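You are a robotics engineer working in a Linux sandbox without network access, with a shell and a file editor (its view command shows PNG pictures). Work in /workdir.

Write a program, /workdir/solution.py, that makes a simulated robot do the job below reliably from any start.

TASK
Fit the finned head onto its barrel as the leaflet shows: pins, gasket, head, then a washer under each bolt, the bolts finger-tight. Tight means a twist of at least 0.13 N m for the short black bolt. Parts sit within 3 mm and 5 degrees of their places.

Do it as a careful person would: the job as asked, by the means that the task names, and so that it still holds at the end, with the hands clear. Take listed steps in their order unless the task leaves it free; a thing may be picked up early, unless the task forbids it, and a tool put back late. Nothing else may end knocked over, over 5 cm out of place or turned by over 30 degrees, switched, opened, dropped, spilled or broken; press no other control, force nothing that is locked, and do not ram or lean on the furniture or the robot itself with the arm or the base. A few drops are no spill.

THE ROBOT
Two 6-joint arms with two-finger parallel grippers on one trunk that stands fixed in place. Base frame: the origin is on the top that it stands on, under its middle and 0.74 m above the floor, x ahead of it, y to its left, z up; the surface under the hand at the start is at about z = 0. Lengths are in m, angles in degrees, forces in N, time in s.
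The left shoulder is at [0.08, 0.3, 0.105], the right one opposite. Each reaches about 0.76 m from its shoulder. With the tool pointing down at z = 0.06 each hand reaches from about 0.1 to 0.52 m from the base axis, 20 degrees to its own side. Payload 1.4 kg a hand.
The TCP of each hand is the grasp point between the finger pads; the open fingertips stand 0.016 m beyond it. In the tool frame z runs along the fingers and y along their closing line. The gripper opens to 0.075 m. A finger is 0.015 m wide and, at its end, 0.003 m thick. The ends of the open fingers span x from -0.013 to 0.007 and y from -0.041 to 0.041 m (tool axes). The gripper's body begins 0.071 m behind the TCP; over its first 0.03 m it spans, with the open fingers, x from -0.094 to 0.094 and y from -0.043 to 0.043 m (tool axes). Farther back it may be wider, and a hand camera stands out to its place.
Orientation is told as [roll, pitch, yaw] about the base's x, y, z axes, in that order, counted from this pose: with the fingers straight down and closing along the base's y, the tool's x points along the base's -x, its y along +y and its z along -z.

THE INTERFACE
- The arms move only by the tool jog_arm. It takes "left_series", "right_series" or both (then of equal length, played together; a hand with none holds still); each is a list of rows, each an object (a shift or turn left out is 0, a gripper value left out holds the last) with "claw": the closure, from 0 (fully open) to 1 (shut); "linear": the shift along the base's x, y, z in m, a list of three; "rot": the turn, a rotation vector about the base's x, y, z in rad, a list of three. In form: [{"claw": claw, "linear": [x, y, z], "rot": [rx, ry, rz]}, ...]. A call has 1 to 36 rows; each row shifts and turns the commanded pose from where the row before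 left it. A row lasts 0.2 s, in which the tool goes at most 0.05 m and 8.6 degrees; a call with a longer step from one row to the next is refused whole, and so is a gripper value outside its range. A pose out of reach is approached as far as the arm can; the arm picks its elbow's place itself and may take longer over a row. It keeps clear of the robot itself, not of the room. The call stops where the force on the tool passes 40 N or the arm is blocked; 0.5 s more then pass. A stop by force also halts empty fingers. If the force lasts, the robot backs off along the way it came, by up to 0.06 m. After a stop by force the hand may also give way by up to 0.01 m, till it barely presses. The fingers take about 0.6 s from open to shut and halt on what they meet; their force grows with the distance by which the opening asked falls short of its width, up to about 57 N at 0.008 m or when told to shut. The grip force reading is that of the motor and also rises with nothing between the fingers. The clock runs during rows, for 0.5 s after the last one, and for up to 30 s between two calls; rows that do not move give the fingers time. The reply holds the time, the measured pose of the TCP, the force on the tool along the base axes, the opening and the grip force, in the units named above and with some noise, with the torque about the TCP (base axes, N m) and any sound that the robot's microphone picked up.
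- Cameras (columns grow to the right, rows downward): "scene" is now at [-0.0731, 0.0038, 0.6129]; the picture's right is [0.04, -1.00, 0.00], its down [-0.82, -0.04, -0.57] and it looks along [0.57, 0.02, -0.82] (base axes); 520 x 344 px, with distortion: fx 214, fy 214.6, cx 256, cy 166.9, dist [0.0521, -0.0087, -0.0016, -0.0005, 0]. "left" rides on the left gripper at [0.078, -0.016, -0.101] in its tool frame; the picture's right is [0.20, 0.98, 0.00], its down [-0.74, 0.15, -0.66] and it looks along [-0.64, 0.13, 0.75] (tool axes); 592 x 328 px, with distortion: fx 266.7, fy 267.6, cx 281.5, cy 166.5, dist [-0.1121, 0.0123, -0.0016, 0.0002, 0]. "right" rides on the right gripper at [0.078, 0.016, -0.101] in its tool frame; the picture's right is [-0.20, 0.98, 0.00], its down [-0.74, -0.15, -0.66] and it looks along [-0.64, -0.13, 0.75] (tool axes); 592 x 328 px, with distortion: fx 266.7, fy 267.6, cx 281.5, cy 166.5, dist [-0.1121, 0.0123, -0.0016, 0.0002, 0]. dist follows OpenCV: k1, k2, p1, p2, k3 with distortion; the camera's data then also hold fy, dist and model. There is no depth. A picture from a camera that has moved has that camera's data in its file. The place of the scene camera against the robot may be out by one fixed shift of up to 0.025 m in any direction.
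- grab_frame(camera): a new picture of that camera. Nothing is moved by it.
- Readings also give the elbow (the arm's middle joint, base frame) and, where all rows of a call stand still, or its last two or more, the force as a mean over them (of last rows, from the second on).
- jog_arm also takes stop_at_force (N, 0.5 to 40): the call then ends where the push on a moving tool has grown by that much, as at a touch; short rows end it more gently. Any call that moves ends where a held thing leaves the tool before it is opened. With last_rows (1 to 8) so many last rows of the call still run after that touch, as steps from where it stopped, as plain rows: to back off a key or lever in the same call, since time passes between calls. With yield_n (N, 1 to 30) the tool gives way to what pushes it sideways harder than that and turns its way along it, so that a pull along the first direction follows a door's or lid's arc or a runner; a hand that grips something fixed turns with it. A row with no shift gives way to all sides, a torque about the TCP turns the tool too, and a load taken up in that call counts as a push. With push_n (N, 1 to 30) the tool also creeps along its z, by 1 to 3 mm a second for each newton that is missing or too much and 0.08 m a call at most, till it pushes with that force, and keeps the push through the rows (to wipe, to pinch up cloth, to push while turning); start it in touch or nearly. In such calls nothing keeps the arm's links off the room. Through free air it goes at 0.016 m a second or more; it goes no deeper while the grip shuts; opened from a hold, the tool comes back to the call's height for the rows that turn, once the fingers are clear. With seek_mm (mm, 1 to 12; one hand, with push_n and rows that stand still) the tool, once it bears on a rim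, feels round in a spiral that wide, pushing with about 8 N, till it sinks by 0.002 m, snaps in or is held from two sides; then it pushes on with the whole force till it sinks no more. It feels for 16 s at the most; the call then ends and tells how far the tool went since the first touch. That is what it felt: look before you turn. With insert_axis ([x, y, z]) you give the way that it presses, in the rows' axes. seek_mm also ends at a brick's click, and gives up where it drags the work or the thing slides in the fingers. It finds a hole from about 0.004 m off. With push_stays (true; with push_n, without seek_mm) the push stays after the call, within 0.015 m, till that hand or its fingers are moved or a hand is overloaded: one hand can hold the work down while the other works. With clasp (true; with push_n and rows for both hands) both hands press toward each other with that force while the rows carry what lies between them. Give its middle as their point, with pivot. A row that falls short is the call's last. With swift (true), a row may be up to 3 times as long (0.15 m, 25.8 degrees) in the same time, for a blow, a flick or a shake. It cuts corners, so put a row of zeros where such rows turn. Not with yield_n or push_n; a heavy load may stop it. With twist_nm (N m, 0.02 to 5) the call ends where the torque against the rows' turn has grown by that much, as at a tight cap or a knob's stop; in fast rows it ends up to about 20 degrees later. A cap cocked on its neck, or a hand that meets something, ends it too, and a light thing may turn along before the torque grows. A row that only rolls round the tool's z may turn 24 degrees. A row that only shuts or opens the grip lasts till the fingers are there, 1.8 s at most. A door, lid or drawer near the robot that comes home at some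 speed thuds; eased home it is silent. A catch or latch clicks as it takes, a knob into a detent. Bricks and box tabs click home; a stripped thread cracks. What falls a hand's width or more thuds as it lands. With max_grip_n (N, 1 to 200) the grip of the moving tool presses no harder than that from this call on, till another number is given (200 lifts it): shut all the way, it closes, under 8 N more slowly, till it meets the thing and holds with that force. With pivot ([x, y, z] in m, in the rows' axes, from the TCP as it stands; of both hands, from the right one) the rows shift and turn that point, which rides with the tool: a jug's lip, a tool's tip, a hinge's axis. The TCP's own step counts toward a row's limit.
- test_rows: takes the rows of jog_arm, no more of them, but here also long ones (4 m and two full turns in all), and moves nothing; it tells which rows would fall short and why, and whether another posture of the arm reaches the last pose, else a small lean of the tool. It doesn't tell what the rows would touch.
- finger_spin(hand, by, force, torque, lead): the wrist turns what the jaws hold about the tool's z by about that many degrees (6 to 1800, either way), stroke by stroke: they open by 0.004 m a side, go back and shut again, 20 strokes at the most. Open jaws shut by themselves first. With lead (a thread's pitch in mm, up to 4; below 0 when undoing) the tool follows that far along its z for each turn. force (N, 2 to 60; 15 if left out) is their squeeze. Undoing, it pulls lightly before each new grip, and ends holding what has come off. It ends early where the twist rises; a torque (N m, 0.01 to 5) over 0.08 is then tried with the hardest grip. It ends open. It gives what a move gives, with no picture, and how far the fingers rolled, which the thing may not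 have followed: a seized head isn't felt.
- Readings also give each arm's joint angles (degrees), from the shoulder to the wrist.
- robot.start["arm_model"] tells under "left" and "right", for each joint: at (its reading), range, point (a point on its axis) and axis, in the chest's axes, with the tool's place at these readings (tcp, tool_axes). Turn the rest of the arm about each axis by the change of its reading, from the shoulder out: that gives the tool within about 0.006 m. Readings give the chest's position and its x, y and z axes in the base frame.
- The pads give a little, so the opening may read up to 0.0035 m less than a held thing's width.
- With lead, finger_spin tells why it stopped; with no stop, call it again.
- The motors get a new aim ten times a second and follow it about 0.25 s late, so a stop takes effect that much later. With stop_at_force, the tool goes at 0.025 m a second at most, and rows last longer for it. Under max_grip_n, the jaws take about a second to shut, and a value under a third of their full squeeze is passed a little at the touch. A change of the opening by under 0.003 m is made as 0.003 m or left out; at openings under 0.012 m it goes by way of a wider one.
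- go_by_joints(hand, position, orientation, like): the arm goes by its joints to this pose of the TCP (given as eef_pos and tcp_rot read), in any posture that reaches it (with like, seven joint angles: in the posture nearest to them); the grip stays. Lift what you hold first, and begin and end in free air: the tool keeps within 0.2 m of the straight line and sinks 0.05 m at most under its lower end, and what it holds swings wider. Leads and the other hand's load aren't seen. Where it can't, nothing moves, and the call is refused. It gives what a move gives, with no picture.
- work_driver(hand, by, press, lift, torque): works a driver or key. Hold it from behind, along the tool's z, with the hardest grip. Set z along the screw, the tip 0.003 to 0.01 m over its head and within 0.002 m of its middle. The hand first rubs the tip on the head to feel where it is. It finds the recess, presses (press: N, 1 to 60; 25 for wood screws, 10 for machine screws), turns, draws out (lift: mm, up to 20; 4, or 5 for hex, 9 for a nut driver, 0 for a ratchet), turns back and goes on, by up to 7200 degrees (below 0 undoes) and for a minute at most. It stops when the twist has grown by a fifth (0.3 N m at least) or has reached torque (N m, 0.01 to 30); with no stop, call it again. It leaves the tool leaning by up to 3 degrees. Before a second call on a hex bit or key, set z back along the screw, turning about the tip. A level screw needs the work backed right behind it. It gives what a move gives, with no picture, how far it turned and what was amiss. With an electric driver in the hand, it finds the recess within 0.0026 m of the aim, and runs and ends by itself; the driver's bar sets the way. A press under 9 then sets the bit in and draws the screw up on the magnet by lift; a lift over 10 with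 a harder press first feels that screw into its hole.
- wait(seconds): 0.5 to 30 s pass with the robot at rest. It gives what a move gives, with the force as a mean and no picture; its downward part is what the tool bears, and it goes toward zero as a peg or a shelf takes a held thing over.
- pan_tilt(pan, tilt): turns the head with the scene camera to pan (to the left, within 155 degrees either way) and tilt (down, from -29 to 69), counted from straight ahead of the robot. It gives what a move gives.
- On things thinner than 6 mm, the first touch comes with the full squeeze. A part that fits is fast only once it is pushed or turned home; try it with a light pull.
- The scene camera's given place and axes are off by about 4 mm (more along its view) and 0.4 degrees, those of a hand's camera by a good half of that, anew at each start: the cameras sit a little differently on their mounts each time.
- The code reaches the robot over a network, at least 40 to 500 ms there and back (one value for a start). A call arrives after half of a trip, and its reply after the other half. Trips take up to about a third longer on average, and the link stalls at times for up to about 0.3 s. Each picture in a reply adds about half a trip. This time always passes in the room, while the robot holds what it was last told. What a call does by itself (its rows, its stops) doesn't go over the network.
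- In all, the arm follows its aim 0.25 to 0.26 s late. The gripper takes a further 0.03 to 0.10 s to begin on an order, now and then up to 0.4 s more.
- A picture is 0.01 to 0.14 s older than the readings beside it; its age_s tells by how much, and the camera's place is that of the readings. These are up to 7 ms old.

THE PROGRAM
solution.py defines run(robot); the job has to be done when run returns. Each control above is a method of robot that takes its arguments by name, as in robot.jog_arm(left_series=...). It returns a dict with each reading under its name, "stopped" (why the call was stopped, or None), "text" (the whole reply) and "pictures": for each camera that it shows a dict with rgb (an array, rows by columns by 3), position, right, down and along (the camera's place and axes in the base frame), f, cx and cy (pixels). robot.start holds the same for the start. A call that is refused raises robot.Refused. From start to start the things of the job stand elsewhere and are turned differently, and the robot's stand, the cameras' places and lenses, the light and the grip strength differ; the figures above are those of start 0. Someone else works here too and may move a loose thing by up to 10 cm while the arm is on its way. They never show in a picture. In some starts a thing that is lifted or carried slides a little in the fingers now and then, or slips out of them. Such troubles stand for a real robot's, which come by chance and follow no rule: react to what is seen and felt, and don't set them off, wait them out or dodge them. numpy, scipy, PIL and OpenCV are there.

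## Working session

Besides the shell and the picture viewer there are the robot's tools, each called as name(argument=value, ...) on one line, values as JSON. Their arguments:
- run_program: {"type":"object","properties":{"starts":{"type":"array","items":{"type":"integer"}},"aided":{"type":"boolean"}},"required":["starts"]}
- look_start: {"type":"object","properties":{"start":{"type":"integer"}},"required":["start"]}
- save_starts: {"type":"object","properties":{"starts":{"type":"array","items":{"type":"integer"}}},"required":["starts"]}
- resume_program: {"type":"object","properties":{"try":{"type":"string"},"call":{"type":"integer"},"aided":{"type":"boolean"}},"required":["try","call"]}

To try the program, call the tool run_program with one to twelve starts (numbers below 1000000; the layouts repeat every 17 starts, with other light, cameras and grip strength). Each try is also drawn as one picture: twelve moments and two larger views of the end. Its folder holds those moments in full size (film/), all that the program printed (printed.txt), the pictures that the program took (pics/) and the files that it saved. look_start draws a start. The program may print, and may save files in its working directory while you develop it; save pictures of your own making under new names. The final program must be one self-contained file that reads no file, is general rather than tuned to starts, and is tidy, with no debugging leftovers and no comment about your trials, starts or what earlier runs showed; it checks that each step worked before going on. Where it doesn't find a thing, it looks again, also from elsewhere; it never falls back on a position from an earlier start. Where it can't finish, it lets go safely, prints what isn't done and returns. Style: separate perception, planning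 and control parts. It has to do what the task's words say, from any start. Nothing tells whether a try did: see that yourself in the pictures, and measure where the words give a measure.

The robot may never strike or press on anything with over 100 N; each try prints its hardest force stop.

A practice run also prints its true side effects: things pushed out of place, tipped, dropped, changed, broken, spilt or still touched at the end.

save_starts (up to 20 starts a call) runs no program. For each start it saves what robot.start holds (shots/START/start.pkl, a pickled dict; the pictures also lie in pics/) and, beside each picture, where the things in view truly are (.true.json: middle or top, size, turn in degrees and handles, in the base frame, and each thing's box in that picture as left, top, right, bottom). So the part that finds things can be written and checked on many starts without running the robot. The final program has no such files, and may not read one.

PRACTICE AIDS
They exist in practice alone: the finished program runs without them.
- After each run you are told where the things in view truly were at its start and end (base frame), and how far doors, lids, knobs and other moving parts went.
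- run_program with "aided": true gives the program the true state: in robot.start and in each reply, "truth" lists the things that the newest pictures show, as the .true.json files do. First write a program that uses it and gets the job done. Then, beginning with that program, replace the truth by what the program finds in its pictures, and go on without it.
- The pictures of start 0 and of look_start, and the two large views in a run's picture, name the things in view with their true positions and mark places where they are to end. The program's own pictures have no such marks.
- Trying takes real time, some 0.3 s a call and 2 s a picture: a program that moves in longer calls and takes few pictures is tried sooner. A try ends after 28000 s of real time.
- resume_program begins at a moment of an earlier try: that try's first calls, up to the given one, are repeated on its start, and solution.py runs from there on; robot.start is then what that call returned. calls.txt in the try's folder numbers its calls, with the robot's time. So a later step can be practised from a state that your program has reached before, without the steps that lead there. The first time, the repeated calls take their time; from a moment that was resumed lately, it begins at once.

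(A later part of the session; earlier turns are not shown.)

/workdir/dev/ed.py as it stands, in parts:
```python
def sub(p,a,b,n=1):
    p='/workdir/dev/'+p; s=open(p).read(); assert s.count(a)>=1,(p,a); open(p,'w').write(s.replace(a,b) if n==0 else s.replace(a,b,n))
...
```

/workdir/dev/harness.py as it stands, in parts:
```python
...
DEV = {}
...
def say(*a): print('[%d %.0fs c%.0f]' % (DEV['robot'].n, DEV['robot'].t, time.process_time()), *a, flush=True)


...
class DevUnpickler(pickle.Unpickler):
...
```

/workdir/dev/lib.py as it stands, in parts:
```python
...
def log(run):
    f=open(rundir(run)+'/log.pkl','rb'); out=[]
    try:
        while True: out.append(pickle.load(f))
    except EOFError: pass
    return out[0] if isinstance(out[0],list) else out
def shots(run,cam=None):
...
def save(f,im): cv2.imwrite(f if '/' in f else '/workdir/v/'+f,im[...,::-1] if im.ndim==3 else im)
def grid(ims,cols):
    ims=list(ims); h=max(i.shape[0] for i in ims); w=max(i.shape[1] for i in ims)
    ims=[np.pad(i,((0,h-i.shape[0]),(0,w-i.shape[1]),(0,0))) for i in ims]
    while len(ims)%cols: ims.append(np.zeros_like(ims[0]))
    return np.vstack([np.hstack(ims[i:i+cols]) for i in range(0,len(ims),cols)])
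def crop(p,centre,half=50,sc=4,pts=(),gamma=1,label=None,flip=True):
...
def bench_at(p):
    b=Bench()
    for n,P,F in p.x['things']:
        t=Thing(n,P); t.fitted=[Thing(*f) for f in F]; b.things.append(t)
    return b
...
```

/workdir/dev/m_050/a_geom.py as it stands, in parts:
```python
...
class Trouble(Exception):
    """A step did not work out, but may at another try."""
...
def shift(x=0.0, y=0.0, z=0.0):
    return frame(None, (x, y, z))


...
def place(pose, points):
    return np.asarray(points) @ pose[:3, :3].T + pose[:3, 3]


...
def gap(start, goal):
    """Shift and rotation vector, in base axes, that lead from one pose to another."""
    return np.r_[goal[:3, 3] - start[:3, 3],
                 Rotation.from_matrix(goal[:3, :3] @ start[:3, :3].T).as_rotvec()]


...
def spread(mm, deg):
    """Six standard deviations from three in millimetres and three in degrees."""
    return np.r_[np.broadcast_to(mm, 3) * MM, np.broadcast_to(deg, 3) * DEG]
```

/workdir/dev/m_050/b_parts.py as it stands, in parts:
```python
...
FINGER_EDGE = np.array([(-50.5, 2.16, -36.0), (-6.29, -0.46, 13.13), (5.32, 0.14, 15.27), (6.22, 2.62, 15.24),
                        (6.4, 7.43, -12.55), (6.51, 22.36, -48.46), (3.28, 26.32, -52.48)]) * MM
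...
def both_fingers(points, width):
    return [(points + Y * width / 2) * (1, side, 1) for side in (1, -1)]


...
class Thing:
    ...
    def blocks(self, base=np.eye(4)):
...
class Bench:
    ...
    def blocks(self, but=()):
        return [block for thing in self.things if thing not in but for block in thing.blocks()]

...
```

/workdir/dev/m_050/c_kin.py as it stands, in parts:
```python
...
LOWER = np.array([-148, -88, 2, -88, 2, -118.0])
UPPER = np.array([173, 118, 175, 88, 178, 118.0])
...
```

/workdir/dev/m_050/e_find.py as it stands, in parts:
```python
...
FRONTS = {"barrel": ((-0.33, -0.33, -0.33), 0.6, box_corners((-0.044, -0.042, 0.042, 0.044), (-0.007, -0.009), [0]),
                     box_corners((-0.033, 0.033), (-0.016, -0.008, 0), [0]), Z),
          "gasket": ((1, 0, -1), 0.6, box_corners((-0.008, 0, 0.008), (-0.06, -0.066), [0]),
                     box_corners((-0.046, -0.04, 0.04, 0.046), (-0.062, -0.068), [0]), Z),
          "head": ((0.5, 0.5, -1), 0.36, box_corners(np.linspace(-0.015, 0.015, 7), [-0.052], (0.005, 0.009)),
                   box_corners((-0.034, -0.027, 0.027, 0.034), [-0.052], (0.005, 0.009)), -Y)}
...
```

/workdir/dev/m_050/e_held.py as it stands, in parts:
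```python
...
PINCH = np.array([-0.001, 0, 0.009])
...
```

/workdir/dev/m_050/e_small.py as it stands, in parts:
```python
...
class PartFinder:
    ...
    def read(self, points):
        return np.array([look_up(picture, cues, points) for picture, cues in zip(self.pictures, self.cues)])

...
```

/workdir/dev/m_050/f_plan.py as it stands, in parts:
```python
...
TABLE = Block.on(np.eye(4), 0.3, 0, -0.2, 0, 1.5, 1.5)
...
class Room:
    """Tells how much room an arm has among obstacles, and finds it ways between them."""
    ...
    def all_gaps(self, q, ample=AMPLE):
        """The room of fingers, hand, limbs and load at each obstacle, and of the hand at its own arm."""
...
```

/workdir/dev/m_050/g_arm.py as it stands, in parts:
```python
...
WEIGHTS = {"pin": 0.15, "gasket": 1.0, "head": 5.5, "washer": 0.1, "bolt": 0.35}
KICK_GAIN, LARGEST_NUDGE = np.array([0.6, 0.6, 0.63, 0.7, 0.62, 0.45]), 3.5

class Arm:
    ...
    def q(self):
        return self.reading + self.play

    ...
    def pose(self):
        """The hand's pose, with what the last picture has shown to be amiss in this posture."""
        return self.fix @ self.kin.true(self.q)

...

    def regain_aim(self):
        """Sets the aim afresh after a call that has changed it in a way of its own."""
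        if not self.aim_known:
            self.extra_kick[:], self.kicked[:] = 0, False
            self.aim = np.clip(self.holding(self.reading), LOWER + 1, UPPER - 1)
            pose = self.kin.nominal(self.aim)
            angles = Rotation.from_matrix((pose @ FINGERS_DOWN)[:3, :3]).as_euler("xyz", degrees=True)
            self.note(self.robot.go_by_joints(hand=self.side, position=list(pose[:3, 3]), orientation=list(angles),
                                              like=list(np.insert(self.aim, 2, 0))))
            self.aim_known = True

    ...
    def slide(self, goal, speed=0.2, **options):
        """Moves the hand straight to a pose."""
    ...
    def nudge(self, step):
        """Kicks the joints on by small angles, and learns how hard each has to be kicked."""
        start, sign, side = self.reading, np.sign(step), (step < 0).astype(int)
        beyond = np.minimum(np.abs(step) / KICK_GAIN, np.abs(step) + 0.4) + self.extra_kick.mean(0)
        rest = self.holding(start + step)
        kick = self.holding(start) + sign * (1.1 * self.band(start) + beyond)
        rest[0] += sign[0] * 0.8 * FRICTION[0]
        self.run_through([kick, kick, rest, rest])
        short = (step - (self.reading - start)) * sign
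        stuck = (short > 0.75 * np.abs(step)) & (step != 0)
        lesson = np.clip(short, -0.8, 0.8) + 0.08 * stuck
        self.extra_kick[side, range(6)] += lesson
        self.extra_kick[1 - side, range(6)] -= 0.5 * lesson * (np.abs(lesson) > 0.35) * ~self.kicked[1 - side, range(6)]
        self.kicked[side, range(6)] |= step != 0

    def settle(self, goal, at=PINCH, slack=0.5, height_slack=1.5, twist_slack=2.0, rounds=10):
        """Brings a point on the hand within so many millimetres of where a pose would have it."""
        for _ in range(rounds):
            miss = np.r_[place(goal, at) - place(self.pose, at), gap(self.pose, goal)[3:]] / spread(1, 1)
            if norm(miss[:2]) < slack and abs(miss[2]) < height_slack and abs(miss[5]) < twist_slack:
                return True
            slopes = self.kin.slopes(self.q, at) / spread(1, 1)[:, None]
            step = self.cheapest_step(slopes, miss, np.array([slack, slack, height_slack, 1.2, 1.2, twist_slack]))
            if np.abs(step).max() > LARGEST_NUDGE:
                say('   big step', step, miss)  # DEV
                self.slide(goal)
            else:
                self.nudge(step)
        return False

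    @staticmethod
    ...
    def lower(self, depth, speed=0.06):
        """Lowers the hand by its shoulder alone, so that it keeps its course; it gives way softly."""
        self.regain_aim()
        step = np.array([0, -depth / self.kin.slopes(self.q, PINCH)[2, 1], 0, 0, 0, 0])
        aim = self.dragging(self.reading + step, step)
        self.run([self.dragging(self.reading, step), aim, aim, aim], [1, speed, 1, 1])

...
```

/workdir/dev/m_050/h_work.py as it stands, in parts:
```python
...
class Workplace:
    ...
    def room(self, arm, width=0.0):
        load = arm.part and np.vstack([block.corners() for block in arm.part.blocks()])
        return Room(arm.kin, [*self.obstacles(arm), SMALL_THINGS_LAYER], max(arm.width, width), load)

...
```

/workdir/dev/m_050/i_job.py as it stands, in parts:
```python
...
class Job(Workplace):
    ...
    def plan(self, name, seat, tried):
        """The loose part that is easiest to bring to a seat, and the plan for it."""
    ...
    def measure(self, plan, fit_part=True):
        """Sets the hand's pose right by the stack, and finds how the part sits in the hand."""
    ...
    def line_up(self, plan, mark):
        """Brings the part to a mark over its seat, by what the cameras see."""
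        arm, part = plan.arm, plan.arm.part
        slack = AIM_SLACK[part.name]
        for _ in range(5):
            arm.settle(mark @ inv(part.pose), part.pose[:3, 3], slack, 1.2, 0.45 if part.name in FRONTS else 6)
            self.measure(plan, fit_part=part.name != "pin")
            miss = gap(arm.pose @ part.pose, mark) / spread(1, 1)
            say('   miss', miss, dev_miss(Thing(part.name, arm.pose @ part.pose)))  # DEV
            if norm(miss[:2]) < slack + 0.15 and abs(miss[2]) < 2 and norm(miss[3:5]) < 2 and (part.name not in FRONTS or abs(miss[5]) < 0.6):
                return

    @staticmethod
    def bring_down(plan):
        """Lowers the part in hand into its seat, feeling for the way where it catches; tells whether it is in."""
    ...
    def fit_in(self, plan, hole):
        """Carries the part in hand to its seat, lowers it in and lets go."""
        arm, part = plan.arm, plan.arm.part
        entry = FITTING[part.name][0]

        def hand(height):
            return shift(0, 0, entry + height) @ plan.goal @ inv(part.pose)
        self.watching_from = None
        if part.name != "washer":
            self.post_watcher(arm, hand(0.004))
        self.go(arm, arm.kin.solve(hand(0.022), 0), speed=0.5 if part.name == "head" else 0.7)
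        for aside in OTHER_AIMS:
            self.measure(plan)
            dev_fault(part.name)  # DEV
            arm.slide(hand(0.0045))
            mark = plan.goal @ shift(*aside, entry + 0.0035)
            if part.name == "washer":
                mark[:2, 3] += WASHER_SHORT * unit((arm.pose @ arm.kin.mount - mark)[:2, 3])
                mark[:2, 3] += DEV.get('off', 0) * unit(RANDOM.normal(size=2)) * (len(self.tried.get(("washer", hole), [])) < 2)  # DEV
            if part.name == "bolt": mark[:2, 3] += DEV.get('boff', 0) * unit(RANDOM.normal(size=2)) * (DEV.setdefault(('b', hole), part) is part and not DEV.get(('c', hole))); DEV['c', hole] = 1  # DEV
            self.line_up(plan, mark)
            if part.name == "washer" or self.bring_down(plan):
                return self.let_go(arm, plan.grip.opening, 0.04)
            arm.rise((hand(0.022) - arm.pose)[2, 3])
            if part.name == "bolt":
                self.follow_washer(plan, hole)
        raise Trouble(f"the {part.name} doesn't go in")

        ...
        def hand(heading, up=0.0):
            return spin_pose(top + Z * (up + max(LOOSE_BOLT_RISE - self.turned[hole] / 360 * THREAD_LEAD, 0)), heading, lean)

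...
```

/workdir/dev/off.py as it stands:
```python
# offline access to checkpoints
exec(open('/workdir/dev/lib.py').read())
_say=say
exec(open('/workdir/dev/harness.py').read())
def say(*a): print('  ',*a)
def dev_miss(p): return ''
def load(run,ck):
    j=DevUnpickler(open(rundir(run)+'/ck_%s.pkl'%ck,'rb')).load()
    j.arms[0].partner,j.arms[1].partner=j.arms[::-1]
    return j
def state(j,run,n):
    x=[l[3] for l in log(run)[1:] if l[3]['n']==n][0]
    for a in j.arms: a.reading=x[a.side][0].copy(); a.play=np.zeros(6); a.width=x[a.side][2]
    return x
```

```bash
cd /workdir/dev; cat > t1.py <<'EOF'
exec(open('lib.py').read())
L=log('050_start116')
for i,(name,k,r,x) in enumerate(L[1:],1):
    if 273<=x['n']<=312 and name!='grab_frame':
        nx=L[i+1][3]
        print(x['n'],name[:4],len(k.get('right_series',[])),'q',nx['right'][0].round(1),'aim-q',(nx['right'][3]*0+x['right'][3]-nx['right'][0]).round(1),'F',r['right_wrist_force'],(np.array(r['right_eef_pos'])*1e3).round(1))
print(LOWER,UPPER)
EOF
python3 t1.py
```

```text
273 jog_ 28 q [55.5 39.1 44.2 58.6 92.2  0.8] aim-q [ 0.3  0.7 -1.7  1.   0.7  0.7] F [-1.5, -2.5, -2.6] [367.5 139.3 181.6]
275 jog_ 8 q [55.8 36.3 54.  52.  93.4  1.2] aim-q [ 0.4  0.9 -1.8  0.6  0.4  0.4] F [-0.4, -0.1, -0.5] [366.5 136.7 159.8]
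276 jog_ 4 q [55.8 36.5 54.1 50.9 92.4 -0.3] aim-q [ 0.1  0.  -0.3  0.6 -0.2  0. ] F [1.5, 1.9, 1.3] [368.1 140.9 160.1]
277 jog_ 4 q [55.8 36.4 54.2 50.9 92.3 -0.3] aim-q [ 0.   0.1 -0.3  1.  -0.2  0.1] F [0.9, 1.5, 1.8] [369.  139.9 160. ]
278 jog_ 4 q [55.7 36.4 54.2 50.9 92.2 -0.3] aim-q [-0.1  0.1 -0.2  1.3 -0.2  0.1] F [0.3, 1.8, 1.6] [369.  139.8 159.8]
279 jog_ 4 q [55.7 36.4 54.2 50.9 92.2 -0.3] aim-q [-0.1  0.3 -0.2  1.6 -0.3  0.1] F [1.6, 3.7, 3.2] [368.8 139.9 160. ]
280 jog_ 4 q [55.7 36.4 54.3 50.9 92.1 -0.3] aim-q [-0.1  0.4 -0.3  1.9 -0.3  0.1] F [0.1, -0.4, 0.6] [368.8 139.7 159.7]
281 jog_ 4 q [55.7 36.4 54.3 50.9 92.  -0.3] aim-q [-0.1  0.5 -0.3  2.1 -0.4  0.1] F [0.2, 1.5, 1.9] [368.7 139.6 159.5]
282 jog_ 4 q [55.7 36.1 54.7 50.5 91.9 -0.3] aim-q [-0.1  0.8 -0.6  2.6 -0.4  0.1] F [1.0, 3.8, 4.4] [368.4 139.8 159.6]
283 jog_ 4 q [55.6 36.1 54.8 50.5 91.8 -0.3] aim-q [-0.1  0.9 -0.3  2.7 -0.3  0.2] F [1.1, 2.1, 3.2] [368.5 139.6 159.2]
284 jog_ 4 q [55.6 35.9 55.  50.5 91.7 -0.2] aim-q [-0.1  1.  -0.4  2.9 -0.4  0.2] F [1.8, 2.3, 3.1] [367.4 138.9 159.3]
285 jog_ 4 q [55.6 35.7 55.6 50.2 91.7 -0.2] aim-q [-0.1  1.3 -0.8  3.2 -0.3  0.1] F [1.3, 2.3, 5.3] [367.4 138.7 159.3]
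287 jog_ 4 q [55.6 35.6 55.8 49.7 90.9 -1.5] aim-q [-0.1  1.3 -0.4  3.3 -0.2  0.4] F [0.6, 0.5, 3.1] [366.7 140.8 159.4]
288 jog_ 4 q [55.6 34.9 56.4 52.6 90.9 -1.8] aim-q [-0.1  1.9 -0.9  0.4 -0.3  0.2] F [-1.0, -1.6, 1.0] [359.1 129.3 156.3]
289 jog_ 4 q [55.6 35.3 56.  51.7 90.7 -1.8] aim-q [-0.1  1.5  0.2  0.3 -0.   0.2] F [0.2, -0.1, 5.1] [361.9 133.7 156.4]
290 jog_ 4 q [55.6 35.5 55.8 51.7 90.5 -2.5] aim-q [-0.1  1.5 -0.1  0.2 -0.1  0.2] F [-1.6, -1.6, 2.6] [362.3 134.3 156.3]
291 jog_ 4 q [55.6 35.5 55.8 51.7 90.5 -2.5] aim-q [-0.1  1.5 -0.2 -0.  -0.1  0.2] F [-1.2, -2.4, 2.4] [362.5 134.3 156.5]
292 jog_ 4 q [55.6 35.5 55.8 51.6 90.5 -2.5] aim-q [-0.1  1.6 -0.2 -0.4  0.   0.2] F [-0.9, -0.8, 5.6] [362.8 134.3 156.5]
293 jog_ 4 q [55.6 35.5 55.8 51.6 90.6 -2.5] aim-q [-0.1  1.6 -0.2 -0.9  0.1  0.2] F [-1.7, -2.0, 2.4] [362.8 134.3 156.4]
294 jog_ 4 q [55.6 35.5 55.8 51.6 90.6 -2.5] aim-q [-0.1  1.6 -0.2 -1.3  0.2  0.2] F [-1.3, -2.0, 4.0] [363.1 134.3 156.5]
295 jog_ 4 q [55.6 35.4 56.  51.4 90.6 -2.5] aim-q [-0.1  1.7 -0.4 -1.5  0.1  0.2] F [-2.8, -3.3, 3.5] [363.4 134.1 156.5]
296 jog_ 4 q [55.6 35.4 56.1 51.3 90.6 -2.4] aim-q [-0.1  1.7 -0.3 -2.   0.2  0.3] F [-3.7, -4.1, 3.2] [363.5 134.2 156.5]
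298 jog_ 8 q [55.7 40.2 46.9 58.5 92.4  1.4] aim-q [ 0.3  2.  -0.9 -1.9  1.   0.5] F [-2.7, -3.2, 2.6] [363.1 136.4 155.9]
299 jog_ 4 q [55.7 40.2 47.  58.4 92.3  1.4] aim-q [ 0.1  1.8 -0.3 -2.4  0.2  0.3] F [-0.1, -0.2, 8.5] [363.8 136.5 156.2]
300 jog_ 4 q [55.7 40.1 47.1 58.3 92.3  1.4] aim-q [ 0.   1.9 -0.3 -2.8  0.2  0.1] F [-2.4, -3.4, 4.6] [363.7 136.5 156. ]
301 jog_ 4 q [55.7 40.  47.4 58.  92.3  1.3] aim-q [ 0.1  2.  -0.5 -3.   0.2  0. ] F [-0.4, -1.1, 8.7] [364.2 136.4 156.3]
302 jog_ 4 q [55.7 40.1 47.1 58.  92.3  1.1] aim-q [ 0.   1.8  0.1 -3.7  0.2  0.1] F [-4.1, -4.3, 3.6] [365.  136.9 156.7]
303 jog_ 4 q [55.7 40.1 47.1 58.  92.3  1.1] aim-q [-0.   1.9 -0.2 -3.9  0.2  0.1] F [-2.5, -2.0, 5.8] [365.1 137.2 156.9]
304 jog_ 4 q [55.7 40.4 46.4 58.2 92.3  1.1] aim-q [-0.   1.7  0.4 -4.6  0.1  0.1] F [-1.2, -2.1, 5.9] [365.6 137.7 157.4]
305 jog_ 4 q [55.7 40.4 46.4 58.2 92.3  1.1] aim-q [ 0.   1.9 -0.3 -4.4  0.1  0.1] F [-4.1, -2.9, 4.9] [365.9 137.6 157.3]
306 jog_ 4 q [55.7 40.4 46.4 58.2 92.3  1.1] aim-q [-0.   2.  -0.2 -4.9  0.1  0.1] F [-2.9, -3.5, 5.5] [365.9 137.9 157.5]
307 jog_ 4 q [55.7 40.5 46.3 58.1 92.3  1.1] aim-q [-0.   2.1 -0.1 -5.3 -0.   0.1] F [-2.4, -2.9, 6.8] [365.7 138.7 157.8]
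309 jog_ 5 q [55.7 43.9 46.4 47.8 92.1  0.2] aim-q [ 0.1 -1.2 -0.3  4.4  0.3  0.1] F [1.4, 3.4, 1.2] [389.1 172.6 146. ]
310 jog_ 12 q [55.9 40.6 49.8 47.6 93.1  1.8] aim-q [ 0.1  0.4 -1.4  3.3  0.6  0.2] F [0.6, 1.9, 0.0] [382.2 164.3 156.4]
311 jog_ 8 q [55.9 40.5 49.7 47.8 93.2  1.8] aim-q [ 0.1  0.5 -1.3  3.1  0.5  0.2] F [0.8, 0.4, 0.2] [382.7 163.2 156.9]
312 jog_ 8 q [55.9 40.5 48.8 49.5 93.2  1.8] aim-q [ 0.1  0.5 -0.3  1.4  0.5  0.2] F [-0.5, 0.3, 0.5] [380.1 160.4 159.2]
[-148.  -88.    2.  -88.    2. -118.] [173. 118. 175.  88. 178. 118.]
```

```bash
cd /workdir/dev; rm -f ../v/a.png; cat > t1.py <<'EOF'
exec(open('off.py').read())
S=[p for p in shots('050_start116') if p.n in (274,286,297,308)]
j=load('050_start116','s6'); arm=j.arms[1]
ims=[]
for p in S:
    B=bench_at(p); room=Room(p.kin,[TABLE]+B.blocks(),p.w)
    g=room.all_gaps(p.q,0.03); n=len(room.blocks); names=['table']+[t.name+str(i) for t in B.things for i,_ in enumerate(t.blocks())]
    print(p.n,[(('fing','body','limb')[i//n],names[i%n],round(g[i]*1e3,1)) for i in range(3*n) if g[i]<0.012])
    ims.append(crop(p,place(p.tool,PINCH),(110,75),3))
save('a.png',grid(ims,2))
EOF
python3 t1.py
```

```text
274 []
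286 [('fing', 'barrel6', np.float64(-0.8))]
297 [('fing', 'barrel6', np.float64(-3.1))]
308 [('fing', 'barrel6', np.float64(-1.2))]
```

View /workdir/v/a.png

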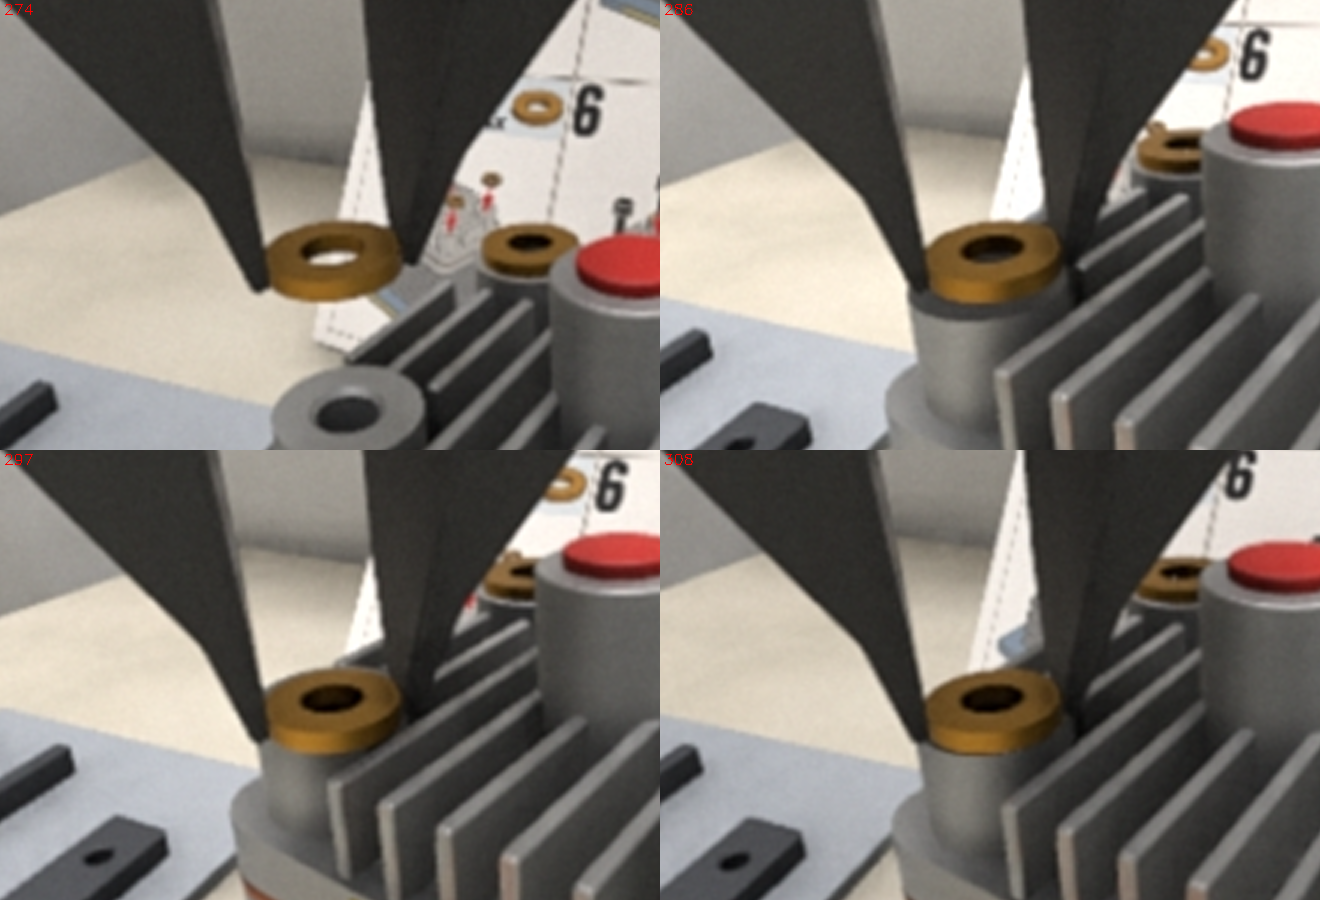

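```bash
cd /workdir/dev; cat > t1.py <<'EOF'
exec(open('off.py').read())
import os,collections,re
H=collections.defaultdict(list); EK=[]
for d in sorted(glob.glob('../runs/050_start*')+glob.glob('../runs/047_start*')):
    r=os.path.basename(d); L=log(r)
    steps=[(int(l[1:].split()[0]),l.split()[-2]) for l in open(d+'/out.txt') if '=====' in l]
    run=[]
    for i,(name,k,rep,x) in enumerate(L[1:],1):
        key=[q for q in k if q.endswith('_series')]
        isn=name=='jog_arm' and len(k)==1 and len(k[key[0]])==4 and 'claw' not in k[key[0]][0]
        if isn: run.append((i,key[0][:-7]))
        else:
            if run and steps and x['n']>steps[0][0]:
                st=[s for n,s in steps if n<x['n']][-1]; side=run[0][1]
                w=L[run[0][0]][3][side][2]
                H[st].append(len(run))
                if len(run)>=9:
                    dq=np.array([L[a+1][3][side][3]-L[a+1][3][side][0] for a,_ in run]); F=np.array([L[a][2][side+'_wrist_force'] for a,_ in run])
                    print(r[:3],r[9:],L[run[0][0]][3]['n'],st,len(run),'w',w,'max aim-q',np.abs(dq).max(0).round(1),'Fz %.1f..%.1f'%(F[:,2].min(),F[:,2].max()))
            run=[]
    del L
    for f in glob.glob(d+'/ck_s*.pkl'):
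        j=DevUnpickler(open(f,'rb')).load(); EK+=[a.extra_kick.copy() for a in j.arms]
for s,v in H.items(): print(s,np.bincount(v))
EK=np.array(EK); print(np.percentile(np.abs(EK).max(1),[50,90,99,100],axis=0))
EOF
python3 t1.py
```

```text
047 86 119 pin 10 w 0.0086 max aim-q [0.1 1.7 0.3 0.9 0.1 0.4] Fz -2.6..-0.5
047 86 299 washer 10 w 0.0216 max aim-q [0.2 0.8 0.9 0.7 0.2 0.9] Fz -1.5..2.6
047 86 429 bolt 10 w 0.016 max aim-q [0.1 1.  0.3 0.9 0.1 0.5] Fz -1.8..0.3
047 87 218 head 10 w 0.0272 max aim-q [0.1 3.3 1.5 2.6 1.7 0.3] Fz -7.3..-6.3
047 87 230 head 10 w 0.0272 max aim-q [ 0.1  8.7 10.  10.1  1.5  0.4] Fz -7.7..-4.4
047 87 267 washer 10 w 0.0216 max aim-q [0.1 5.2 9.2 6.9 0.7 2.6] Fz -2.1..0.3
047 87 278 washer 10 w 0.0216 max aim-q [0.1 1.  1.4 0.8 0.1 0.3] Fz -2.5..0.1
047 87 289 washer 9 w 0.0216 max aim-q [ 0.   6.6 10.5  7.5  0.   0.2] Fz -2.0..0.8
047 87 338 washer 10 w 0.022 max aim-q [0.1 4.  6.6 5.2 0.9 1.9] Fz -1.7..-0.5
047 89 346 washer 10 w 0.0221 max aim-q [0.1 1.2 0.2 2.9 0.2 0.6] Fz 0.9..2.8
047 89 504 bolt 10 w 0.0177 max aim-q [0.1 0.7 0.3 0.4 0.4 0.9] Fz -1.2..1.5
047 90 304 washer 10 w 0.0217 max aim-q [0.1 0.6 0.5 0.5 0.1 0.9] Fz -2.2..-0.5
047 90 315 washer 10 w 0.0217 max aim-q [ 0.1  5.4 10.1  7.4  0.9  2.9] Fz -2.8..0.6
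047 90 377 bolt 10 w 0.019 max aim-q [0.1 0.7 0.2 0.7 1.3 3.8] Fz -2.3..-0.3
047 92 372 bolt 10 w 0.0159 max aim-q [0.5 0.7 0.5 1.4 2.1 1.4] Fz -2.7..-0.6
047 92 431 bolt 10 w 0.0189 max aim-q [0.1 0.8 0.3 0.8 0.7 1.9] Fz -2.8..-0.5
047 94 328 washer 10 w 0.0216 max aim-q [0.1 0.9 0.2 0.7 0.5 1.6] Fz -1.9..2.5
047 94 365 bolt 9 w 0.0182 max aim-q [0.1 0.4 0.5 0.6 0.1 0.3] Fz -1.0..1.4
047 95 347 bolt 10 w 0.0179 max aim-q [0.1 5.5 8.9 7.2 0.  0.3] Fz -2.9..0.3
047 95 375 bolt 10 w 0.016 max aim-q [0.1 1.  0.3 1.4 0.  0.3] Fz -2.9..-0.5
047 96 508 bolt 10 w 0.018 max aim-q [0.2 0.2 0.3 0.5 0.5 1.3] Fz -0.9..0.6
047 99 157 head 10 w 0.0273 max aim-q [0.1 2.4 2.2 3.1 0.5 0.2] Fz -5.7..-3.4
050 114 178 washer 10 w 0.0216 max aim-q [0.1 0.4 0.2 0.9 0.  0.3] Fz -1.9..0.2
050 116 106 pin 9 w 0.0085 max aim-q [0.1 0.2 0.2 0.6 0.2 0.5] Fz -1.3..0.2
050 116 180 head 10 w 0.0273 max aim-q [0.1 2.4 1.8 3.7 0.4 0.2] Fz -7.5..-3.5
050 116 276 washer 10 w 0.0221 max aim-q [0.1 1.3 0.8 3.2 0.5 0.2] Fz 0.6..5.3
050 116 287 washer 10 w 0.0221 max aim-q [0.1 2.  0.3 3.3 0.3 0.5] Fz 1.0..5.6
050 116 299 washer 9 w 0.0221 max aim-q [0.1 2.1 0.2 5.4 0.2 0.1] Fz 3.6..8.7
050 118 442 bolt 10 w 0.0184 max aim-q [0.2 1.1 0.3 0.9 0.1 0.4] Fz -1.6..1.5
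050 119 307 washer 10 w 0.0216 max aim-q [0.1 0.9 0.2 0.5 0.1 0.3] Fz -2.3..0.3
050 121 244 washer 9 w 0.0217 max aim-q [0.1 0.7 0.2 0.1 1.3 2.9] Fz -1.6..1.6
050 121 411 bolt 10 w 0.0159 max aim-q [0.1 0.9 0.3 0.3 0.2 0.2] Fz -0.6..0.8
050 124 399 bolt 10 w 0.0159 max aim-q [0.1 0.3 0.3 0.8 0.7 1.4] Fz -1.0..0.8
pin [ 0 90 30 16  9  3  3  0  0  1  1]
gasket [ 0 51 26 12  7  1  1  1  1]
head [ 0 42 19  8  7  1  2  4  2  0  4]
washer [  0 151  84  30  21   6   7   2   0   3  12]
bolt [  0 270 103  37  66  10   6   3  11   1  11]
spin [  0 666  75  76]
[[0.   0.05 0.   0.07 0.04 0.08]
 [0.17 0.46 0.   0.52 0.27 0.38]
 [0.65 1.18 1.09 1.34 0.69 0.81]
 [0.86 2.36 2.15 3.73 1.12 1.16]]
```

```bash
cd /workdir/dev; python3 - <<'EOF'
from ed import *
sub('m/g_arm.py','''KICK_GAIN, LARGEST_NUDGE = np.array([0.6, 0.6, 0.63, 0.7, 0.62, 0.45]), 3.5''','''KICK_GAIN, LARGEST_NUDGE, LARGEST_EXTRA_KICK = np.array([0.6, 0.6, 0.63, 0.7, 0.62, 0.45]), 3.5, 1.6''',1)
sub('m/g_arm.py','''            self.extra_kick[:], self.kicked[:] = 0, False
            self.aim =''','''            self.forget_kicks()
            self.aim =''',1)
sub('m/g_arm.py','''    def regain_aim(self):''','''    def forget_kicks(self):
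        self.extra_kick[:], self.kicked[:] = 0, False

    def regain_aim(self):''',1)
sub('m/g_arm.py','''        self.kicked[side, range(6)] |= step != 0
''','''        self.kicked[side, range(6)] |= step != 0

    @property
    def is_hindered(self):
        """Whether a joint has withstood harder kicks than its friction would."""
        return self.extra_kick.max() > LARGEST_EXTRA_KICK
''',1)
sub('m/g_arm.py','''        """Brings a point on the hand within so many millimetres of where a pose would have it."""
        for _ in range(rounds):
            miss = np.r_[place(goal, at) - place(self.pose, at), gap(self.pose, goal)[3:]] / spread(1, 1)
            if norm(miss[:2]) < slack and abs(miss[2]) < height_slack and abs(miss[5]) < twist_slack:
                return True
''','''        """Brings a point on the hand within so many millimetres of where a pose would have it, unless it is hindered."""
        if self.is_hindered:
            self.forget_kicks()
        for _ in range(rounds):
            miss = np.r_[place(goal, at) - place(self.pose, at), gap(self.pose, goal)[3:]] / spread(1, 1)
            if self.is_hindered or norm(miss[:2]) < slack and abs(miss[2]) < height_slack and abs(miss[5]) < twist_slack:
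                return
''',1)
sub('m/g_arm.py','''                self.nudge(step)
        return False
''','''                self.nudge(step)
''',1)
sub('m/i_job.py','''            self.measure(plan, fit_part=part.name != "pin")
''','''            if arm.is_hindered:     # it is touching the stack
                say('   hindered', arm.extra_kick)  # DEV
                arm.forget_kicks()
                arm.lower(-0.003)
                mark = shift(0, 0, 0.001) @ mark
            self.measure(plan, fit_part=part.name != "pin")
''',1)
sub('m/i_job.py','''abs(miss[5]) < 0.6):
                return
''','''abs(miss[5]) < 0.6):
                return
        if norm(miss[:2]) > 2:
            raise Trouble(f"the {part.name} can't be brought over its seat")
''',1)
sub('m/i_job.py','''            arm.slide(hand(0.0045))
            mark = plan.goal @ shift(*aside, entry + 0.0035)
            if part.name == "washer":
''','''            overhang = -place(inv(part.pose), np.vstack(both_fingers(FINGER_EDGE, arm.width)))[:, 2].min()
            height = max(0.0035, 0.0026 + overhang) if part.name == "washer" else 0.0035
            arm.slide(hand(height + 0.001))
            mark = plan.goal @ shift(*aside, entry + height)
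            if part.name == "washer":
                say('   height %.1f' % (height * 1e3))  # DEV
''',1)
EOF
grep -n "settle(" m/*.py | grep -v "def " | cut -c1-150
for s in 117 121; do echo "== $s"; grep -B9 "doesn't get to" ../runs/050_start$s/out.txt | grep -v "^   at \[" | cut -c1-175; done
```

```text
m/i_job.py:88:        arm.settle(shift(*(arm.pose - hand)[:3, 3] @ back * back) @ hand, slack=1.2, height_slack=4, twist_slack=3, rounds=4)
m/i_job.py:91:            arm.settle(hand, slack=1.0, height_slack=0.9, twist_slack=3, rounds=4)
m/i_job.py:105:            arm.settle(shift(0, 0, 0.0013) @ arm.pose, slack=1.2, height_slack=0.5, rounds=4)
m/i_job.py:143:        arm.settle(shift(0, 0, 0.006) @ hand, slack=1.5, rounds=3)
m/i_job.py:235:            arm.settle(mark @ inv(part.pose), part.pose[:3, 3], slack, 1.2, 0.45 if part.name in FRONTS else 6)
m/i_job.py:459:            arm.settle(hand(first), slack=2.5, height_slack=2, twist_slack=8, rounds=3)
== 117
[321 641s c101] PLAN bolt right cost 2.9 detour at [ 338.9  -294.33   16.61] tilt 7 -> 8
[323 664s c101]    confirm 0.82 [-0.21  0.36 -0.22] {vs true [-0.2 -0.8  0.6] tilt 83}
[325 666s c101]    confirm 0.84 [ 0.3   0.13 -0.23] {vs true [ 0.1 -0.8  0.3] tilt 83}
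[329 673s c101]    at grip [ 0.04  0.43 -0.27 -0.4   0.7   0.05] F [-0.5 -0.3 -0.5]
[330 675s c101]    gripped 0.0081
[339 697s c105] PLAN bolt right cost 1.3  at [ 326.62 -248.81   16.82] tilt -22 -> 60
[342 710s c105]    confirm 0.78 [ 0.49 -0.57  0.1 ] {vs true [-0.3 -0.8  0.3] tilt 83}
[344 713s c106]    confirm 0.91 [-0.08  0.04 -0.22] {vs true [-0.4 -0.8 -0.3] tilt 83}
[349 721s c106]    at grip [0.48 0.3  4.59 0.77 0.57 2.04] F [-2.3 -1.5  7.1]
trying again, because the hand doesn't get to the bolt
--
   [stop] 384 jog_arm stopped in row 4 (right hand): it sank and bears again, or is held from two sides; the commanded pose is now the measured one
[384 808s c113]    sought to 5.9 [1.13 1.35] 0.0157
[390 815s c113]    inspect bolt score 0.59 shown 1.00 [-0.36 -0.3   0.15 -0.09  0.29  0.  ] {vs true [-0.4 -1.1  0.6] tilt 0}
[391 816s c113] CHECKPOINT s11 call 391
[391 816s c113] ===== 11 bolt 3
[391 816s c115] PLAN bolt right cost 1.9  at [ 327.46 -249.36   15.69] tilt -24 -> 60
[394 827s c116]    confirm 0.79 [0.04 0.15 0.07] {vs true [-0.1 -0.7 -0.8] tilt 83}
[396 830s c116]    confirm 0.93 [-0.04  0.08  0.34] {vs true [-0.2 -0.6 -0.7] tilt 83}
[402 839s c116]    at grip [-0.35  0.17  8.03  0.89  1.56  1.53] F [-3.6  0.8 10.1]
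trying again, because the hand doesn't get to the bolt
[409 860s c117]    view merit 2.83 sight [ 0.1   0.07 -0.09]
[411 865s c118]    view merit 4.81 sight [ 0.11 -0.07 -0.13]
[411 865s c118]    inspect washer score 0.87 shown 1.00 [-0.17  0.57 -0.11  0.17 -0.11  0.  ] {vs true [-0.4 -1.3 -0.1] tilt 0}
[411 865s c118]    brass [np.float64(0.98), np.float64(0.98)]
[411 865s c122] PLAN bolt right cost 2.9  at [ 327.65 -249.15   15.36] tilt -25 -> 60
[413 875s c123]    confirm 0.79 [-0.04  0.12  0.06] {vs true [-0.3 -0.5 -1. ] tilt 83}
[415 878s c123]    confirm 0.91 [0.06 0.14 0.38] {vs true [-0.3 -0.4 -0.8] tilt 83}
[421 888s c123]    at grip [-0.24 -0.97  8.33  0.5   1.03  2.19] F [-3.4 -0.3 11. ]
trying again, because the hand doesn't get to the bolt
== 121
[424 949s c108]    further to 22.7 F [-0.8 -2.2  0. ] [ 0.65 -0.55]
[425 951s c108]    lowered to 22.3 F [-0.3 -0.5  0.6] [ 0.53 -0.75] 0.0159
[431 959s c108]    inspect bolt score 0.68 shown 1.00 [ 0.16 -0.12  0.02 -0.26  0.06  0.  ] {vs true [ 0.4 -0.5  0.5] tilt 0}
[432 962s c108] CHECKPOINT s11 call 432
[432 962s c108] ===== 11 bolt 3
[432 962s c115] PLAN bolt right cost 6.7 detour at [ 375.86 -263.37   16.55] tilt -4 -> -4
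[435 978s c116]    confirm 0.75 [ 1.09 -0.07  0.07] {vs true [ 2.7 -0.9  0.8] tilt 83}
[437 982s c116]    confirm 0.90 [ 0.03 -0.18 -0.14] {vs true [ 2.8 -1.1  0.7] tilt 83}
[438 985s c116]    at grip [-0.41  0.67 22.91  1.22 -0.33 -0.2 ] F [-0.6 -2.7 14.1]
trying again, because the hand doesn't get to the bolt
--
[443 1000s c117]    view merit 2.78 sight [ 0.12 -0.1  -0.15]
[445 1006s c118]    view merit 4.68 sight [ 0.13  0.07 -0.15]
[445 1006s c118]    inspect washer score 0.91 shown 1.00 [-0.67 -0.4   0.03  0.03  0.08 -0.  ] {vs true [ 1.  -0.4  0. ] tilt 0}
[445 1006s c118]    brass [np.float64(0.98), np.float64(0.98)]
[445 1006s c124] PLAN bolt right cost 6.4  at [ 375.47 -263.42   16.68] tilt -21 -> 60
[447 1018s c125]    confirm 0.71 [-0.03 -0.29 -0.17] {vs true [ 2.7 -1.4  0.4] tilt 83}
[449 1021s c125]    register 3 67 score 0.64 [ 0.15 -0.39 -0.22 -0.04 -0.02 -0.02]
[449 1021s c125]    confirm 0.86 [-0.11 -0.43  0.06] {vs true [ 2.5 -1.9 -0.1] tilt 83}
[450 1024s c125]    at grip [ 0.4  -0.59 22.47  2.16 -0.88 -0.9 ] F [-1.3 -6.4 12.5]
trying again, because the hand doesn't get to the bolt
```

```bash
cd /workdir/dev; python3 - <<'EOF'
from ed import *
sub('m/g_arm.py','''
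    @property
    def is_hindered(self):
        """Whether a joint has withstood harder kicks than its friction would."""
        return self.extra_kick.max() > LARGEST_EXTRA_KICK
''','',1)
sub('m/g_arm.py','''        """Brings a point on the hand within so many millimetres of where a pose would have it, unless it is hindered."""
        if self.is_hindered:
            self.forget_kicks()
''','''        """Brings a point on the hand within so many millimetres of where a pose would have it.

        Tells whether the hand seems free: a joint that withstands harder kicks than its friction would is held by a touch.
        """
''',1)
sub('m/g_arm.py','''            if self.is_hindered or norm(miss[:2]) < slack and abs(miss[2]) < height_slack and abs(miss[5]) < twist_slack:
                return
''','''            if norm(miss[:2]) < slack and abs(miss[2]) < height_slack and abs(miss[5]) < twist_slack:
                break
''',1)
sub('m/g_arm.py','''                self.nudge(step)
''','''                self.nudge(step)
            if self.extra_kick.max() > LARGEST_EXTRA_KICK:
                say('   hindered', self.extra_kick.ravel(), 'F', self.force)  # DEV
                self.forget_kicks()
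                return False
        return True
''',1)
sub('m/i_job.py','''            arm.settle(mark @ inv(part.pose), part.pose[:3, 3], slack, 1.2, 0.45 if part.name in FRONTS else 6)
            if arm.is_hindered:     # it is touching the stack
                say('   hindered', arm.extra_kick)  # DEV
                arm.forget_kicks()
                arm.lower(-0.003)
''','''            if not arm.settle(mark @ inv(part.pose), part.pose[:3, 3], slack, 1.2, 0.45 if part.name in FRONTS else 6):
                arm.lower(-0.003)
''',1)
EOF
cat m/e_small.py
```

```text
# ---------------------------------------------------------------- perception: finding the small parts

def column(low, high, count, y=0.0):
    return np.linspace((0, y, low), (0, y, high), count)


# Points inside a part, and points just beside it, in its own frame. A part that lies has its x down.
CORES = {"pin": np.vstack([column(0.001, 0.023, 5), ring(0.001, 0.0035, 6), ring(0.023, 0.0035, 6)]),
         "washer": ring(0.003, 0.0083, 8),
         "bolt": np.vstack([column(0.004, 0.054, 8), column(0.048, 0.054, 2, 0.0055), column(0.048, 0.054, 2, -0.0055)])}
HALOS = {"pin": np.vstack([column(0.002, 0.022, 2, y) for y in (-0.013, 0.013)]),
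         "washer": np.vstack([ring(0.003, 0.016, 6), ring(0.004, 0.001, 2)]),
         "bolt": np.vstack([column(0.004, 0.036, 4, y) for y in (-0.0085, 0.0085)] + [column(-0.006, 0.064, 2)])}
# A rod's silhouette: places along it and beside it, and for its ends how far their rims bulge.
PROFILES = {"pin": np.array([(s, r, 0) for s in (4, 10, 15, 21) for r in (-5, 5)] + [(0, 0, -5), (24, 0, 5)] * 2) * MM,
            "bolt": np.array([(s, r, 0) for s in (4, 13, 24, 36) for r in (-4.7, 4.7)] + [(0, 0, -4), (58, 0, 8)] * 2
                             + [(s, r, 0) for s in (49, 55) for r in (-8.5, 8.5)] + [(45, -8, -6), (45, 8, -6)]) * MM}
# Along a part that lies: places, the radius at each, and where its weight acts.
KEELS = {"pin": (np.linspace(0.003, 0.021, 4), np.full(4, 0.005), 0.012),
         "bolt": (np.r_[np.linspace(0.002, 0.041, 8), 0.0457, 0.055], np.r_[np.full(8, 0.0047), 0.0103, 0.0083], 0.036)}
SURE = 0.62     # the trust from which on a part counts as found
RACK_HOLES = {"pin": ("gasket board", [(0.07, -0.025), (0.07, 0.02)]),
              "bolt": ("bolt board", [(x, 0.075) for x in (-0.075, -0.025, 0.025, 0.075)])}


def cue(picture, name):
    """How much each pixel looks like a part: brass by its colour, black by its darkness, steel by its glint."""
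    rgb = picture.smooth + 8
    r, g, b = np.moveaxis(rgb, -1, 0)
    if name == "washer":
        return np.clip((np.log(r / b) - 0.33) / 0.25, 0, 1) * np.clip((g / r - 0.52) / 0.1, 0, 1)
    if name == "bolt":
        light = np.log(rgb.max(2))
        return np.clip((np.percentile(light[~picture.hidden], 65) - light - 0.3) / 0.4, 0, 1) * (g < 1.2 * r)
    light = np.log(rgb.min(2))
    near, far = (np.sort([np.roll(light, step, (0, 1)) for step in np.rint(ring(0, radius, 16)[:, :2]).astype(int)], 0)
                 for radius in (4, 11))
    glint = light - np.minimum(near[-1] + 0.02, far[-2] + 0.12)
    return cv2.GaussianBlur(cv2.dilate(np.clip(glint / 0.08, 0, 1), np.ones((3, 3))), (0, 0), 1.2)


def heights(blocks, points):
    """The height of the top of whatever is at these places."""
    tops = np.zeros(points.shape[:-1])
    for block in blocks:
        inside = (np.abs(place(block.inverse, points * (1, 1, 0) + block.pose[2, 3] * Z))[..., :2] < block.half[:2]).all(-1)
        tops = np.maximum(tops, inside * (block.pose[2, 3] + block.half[2]))
    return tops


def standing(blocks, spots):
    poses = np.tile(np.eye(4), (len(spots), 1, 1))
    poses[:, :2, 3], poses[:, 2, 3] = spots[:, :2], heights(blocks, spots)
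    return poses


def lying(name, blocks, spots, yaws):
    """Poses in which a rod rests with its weight over these spots and its axis along these yaws."""
    places, radii, middle = KEELS[name]
    ways = np.c_[np.cos(yaws * DEG), np.sin(yaws * DEG), 0 * yaws]
    floor = heights(blocks, spots[:, None] + ways[:, None] * (places - middle)[:, None]) + radii
    pitches = np.arange(-24, 24.1, 1.5) * DEG
    rests = (floor[:, None] - np.sin(pitches)[:, None] * (places - middle)).max(2)
    pitch = pitches[rests.argmin(1)][:, None]
    axes, across = ways * np.cos(pitch) + Z * np.sin(pitch), np.cross(Z, ways)
    poses = np.tile(np.eye(4), (len(spots), 1, 1))
    poses[:, :3] = np.stack([np.cross(across, axes), across, axes,
                             np.c_[spots[:, :2], rests.min(1)] - axes * middle], -1)
    return poses


def lies(pose):
    return abs(pose[2, 2]) < 0.7


def overlap(part, other):
    core = place(part.pose, CORES[part.name])
    return min(block.distance(core).min() for block in other.blocks()) < 0.001


def leeway_of(name, pose):
    """How far a part may be from a guess that has it rest on something."""
    return spread((1, 4, 4), (8, 2, 0.01)) if lies(pose) else spread((4, 4, 0.25 if name == "washer" else 1), (1, 1, 0.01))


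class PartFinder:
    """Finds small parts of one kind in several pictures at once."""
    MASKED_ABOVE = {"pin": 0.03, "washer": 0.021, "bolt": 0.0085}
    RACK_BONUS = {"pin": 0.0, "washer": 0.0, "bolt": 0.3}

    def __init__(self, name, pictures, bench, on_stack=False):
        self.name, self.pictures, self.bench = name, pictures, bench
        self.ground = [block for thing in bench.all(*LANDMARKS) for block in thing.blocks()]
        self.solids = [block for block in bench.blocks(bench.all(name)) if block.corners()[:, 2].max() > 0.0085]
        masked = [c for c in (block.corners() for block in self.solids)
                  if c[:, 2].max() > self.MASKED_ABOVE[name] and not on_stack]
        self.cues = [np.where(p.hidden | p.cover(masked, 1), np.nan, cue(p, name)).astype(np.float32) for p in pictures]

    def read(self, points):
        return np.array([look_up(picture, cues, points) for picture, cues in zip(self.pictures, self.cues)])

    def edge_votes(self, poses):
        """How well the pictures' edges run along the silhouettes of rods at these poses."""
        origins, axes, votes = poses[:, None, :3, 3], poses[:, None, :3, 2], []
        places, sides, bulges = PROFILES[self.name].T[..., None]
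        for picture, cues in zip(self.pictures, self.cues):
            view = unit(picture.pose[:3, 3] - origins)
            across = unit(np.cross(axes, view))
            along = np.cross(view, across)
            points = origins + axes * places + across * sides + along * bulges * np.abs((axes * view).sum(2, keepdims=True))
            du, dv = np.moveaxis(picture.pixels(origins + along * MM) - picture.pixels(origins), -1, 0)
            bins = (np.rint(np.arctan2(dv, du) * 8 / np.pi).astype(int) + 4 * (bulges[:, 0] == 0)) % 8
            votes.append(look_up(picture, edge_directions(picture) + 0 * cues, points, bins))
        return agreed(np.array(votes)).mean(1)

    def merit(self, poses):
        """How much more the insides of parts at these poses look like a part than their surroundings."""
        core, halo = (np.einsum("nij,mj->nmi", poses[:, :3, :3], p) + poses[:, None, :3, 3]
                      for p in (CORES[self.name], HALOS[self.name]))
        inside = self.read(core)
        if self.name == "pin":
            top = core[..., 2] > core[..., 2].max(1, keepdims=True) - 0.004
            inside = np.fmax.reduce(np.where(top, inside, np.nan), axis=2, keepdims=True)
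        return agreed(inside).mean(1) - 0.7 * agreed(self.read(halo)).mean(1)

    def guesses(self, middle, radius):
        steps = np.arange(-radius, radius, 0.003 if radius > 0.03 else 0.002)
        spots = box_corners(middle[0] + steps, middle[1] + steps, [0])
        spots = spots[within_reach(spots) | (radius < 0.03)]
        spots[:, 2] = heights(self.ground, spots)
        ups = {"pin": (0.009, PIN_LENGTH), "washer": (0.003,), "bolt": (0.007, 0.014)}[self.name]
        cues = np.max([agreed(self.read(spots + Z * up)) for up in ups], 0)
        spots = spots[np.argsort(-cues)[:np.clip((cues > 0.1).sum(), 400, 2500)]]
        if self.name == "washer":
            rims = (spots[:, None] + ring(0, 0.0083, 6)).reshape(-1, 3)
            return standing(self.ground, np.unique(np.rint(rims * (500, 500, 0)), axis=0) / 500)
        yaws = np.arange(0, 360, 10.0) if self.name == "bolt" else np.arange(0, 180, 20.0)
        poses = lying(self.name, self.ground, np.repeat(spots, len(yaws), 0), np.tile(yaws, len(spots)))
        return np.concatenate([poses, standing(self.ground, spots)])

    def in_rack(self):
        board, holes = RACK_HOLES.get(self.name, (None, []))
        return [shift(*place(self.bench[board].pose, (x, y, BOARD_Z))) for x, y in holes]

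    def shape(self, pose):
        blocks = [block for block in self.solids if block.distance(pose[:3, 3]) < 0.2]

        def outline(eye):
            edges = SHAPES[self.name](eye)
            shown = in_sight(place(pose, eye), place(pose, edges[:, :3]), blocks)
            return edges[shown] if shown.any() else edges[:1]
        return outline

    def fit(self, pose, bonus=0.0):
        """A part fitted from a guess; its trust tells how well its edges and its looks agree with the pictures."""
        point = Thing(self.name, pose).middle
        pictures = [p for p in self.pictures if norm(point - p.pose[:3, 3]) < 0.4 and p.shows(p.pixels(point))]
        fit = track(pictures or self.pictures, pose, self.shape(pose), leeway_of(self.name, pose), (4, 3, 2, 2))
        part = Thing(self.name, fit.pose)
        part.trust = fit.support + 0.4 * self.merit(fit.pose[None])[0] + bonus
        return part

    def confirm(self, pose):
        """The part at a pose or, if one shows much better there, just beside it; None if none shows."""
        untold = np.isnan(self.read(place(pose, CORES[self.name]))).mean()
        first = self.fit(pose, self.RACK_BONUS[self.name] * untold)
        for part in self.find(first.middle, 0.009, 5):
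            is_alike = abs(part.pose[:3, 2] @ pose[:3, 2]) > 0.94 and overlap(part, Thing(self.name, pose))
            if is_alike and part.trust > max(first.trust + 0.15, SURE):
                return part
        say('   confirm %.2f' % first.trust, (first.pose - pose)[:3, 3] * 1e3, dev_miss(first))  # DEV
        return first if first.trust > 0.24 + 0.09 * len(self.pictures) else None

    def find(self, middle, radius, tries=60):
        """The parts round a place, the surest first."""
        poses = self.guesses(middle, radius)
        merits = self.merit(poses)
        parts = [self.fit(pose, self.RACK_BONUS[self.name]) for pose in self.in_rack()
                 if norm((pose[:3, 3] - middle)[:2]) < 1.4 * radius]
        if self.name in PROFILES:
            likely = np.argsort(-merits)[:20000]
            poses, merits = poses[likely], 0.4 * merits[likely] + self.edge_votes(poses[likely])
        middles = poses[:, :3, 3] + poses[:, :3, 2] * BODIES[self.name][-1][3] / 2
        for _ in range(tries):
            best = merits.argmax()
            parts.append(self.fit(poses[best]))
            apart = norm((middles - middles[best])[:, :2], axis=1)
            alike = poses[:, :3, 2] @ poses[best, :3, 2] > 0.92
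            merits -= (apart < 0.005) * alike + 0.04 * (apart < 0.02)
        found = []
        for part in sorted(parts, key=lambda part: -part.trust):
            if not any(overlap(part, other) for other in found):
                found.append(part)
        return found
```

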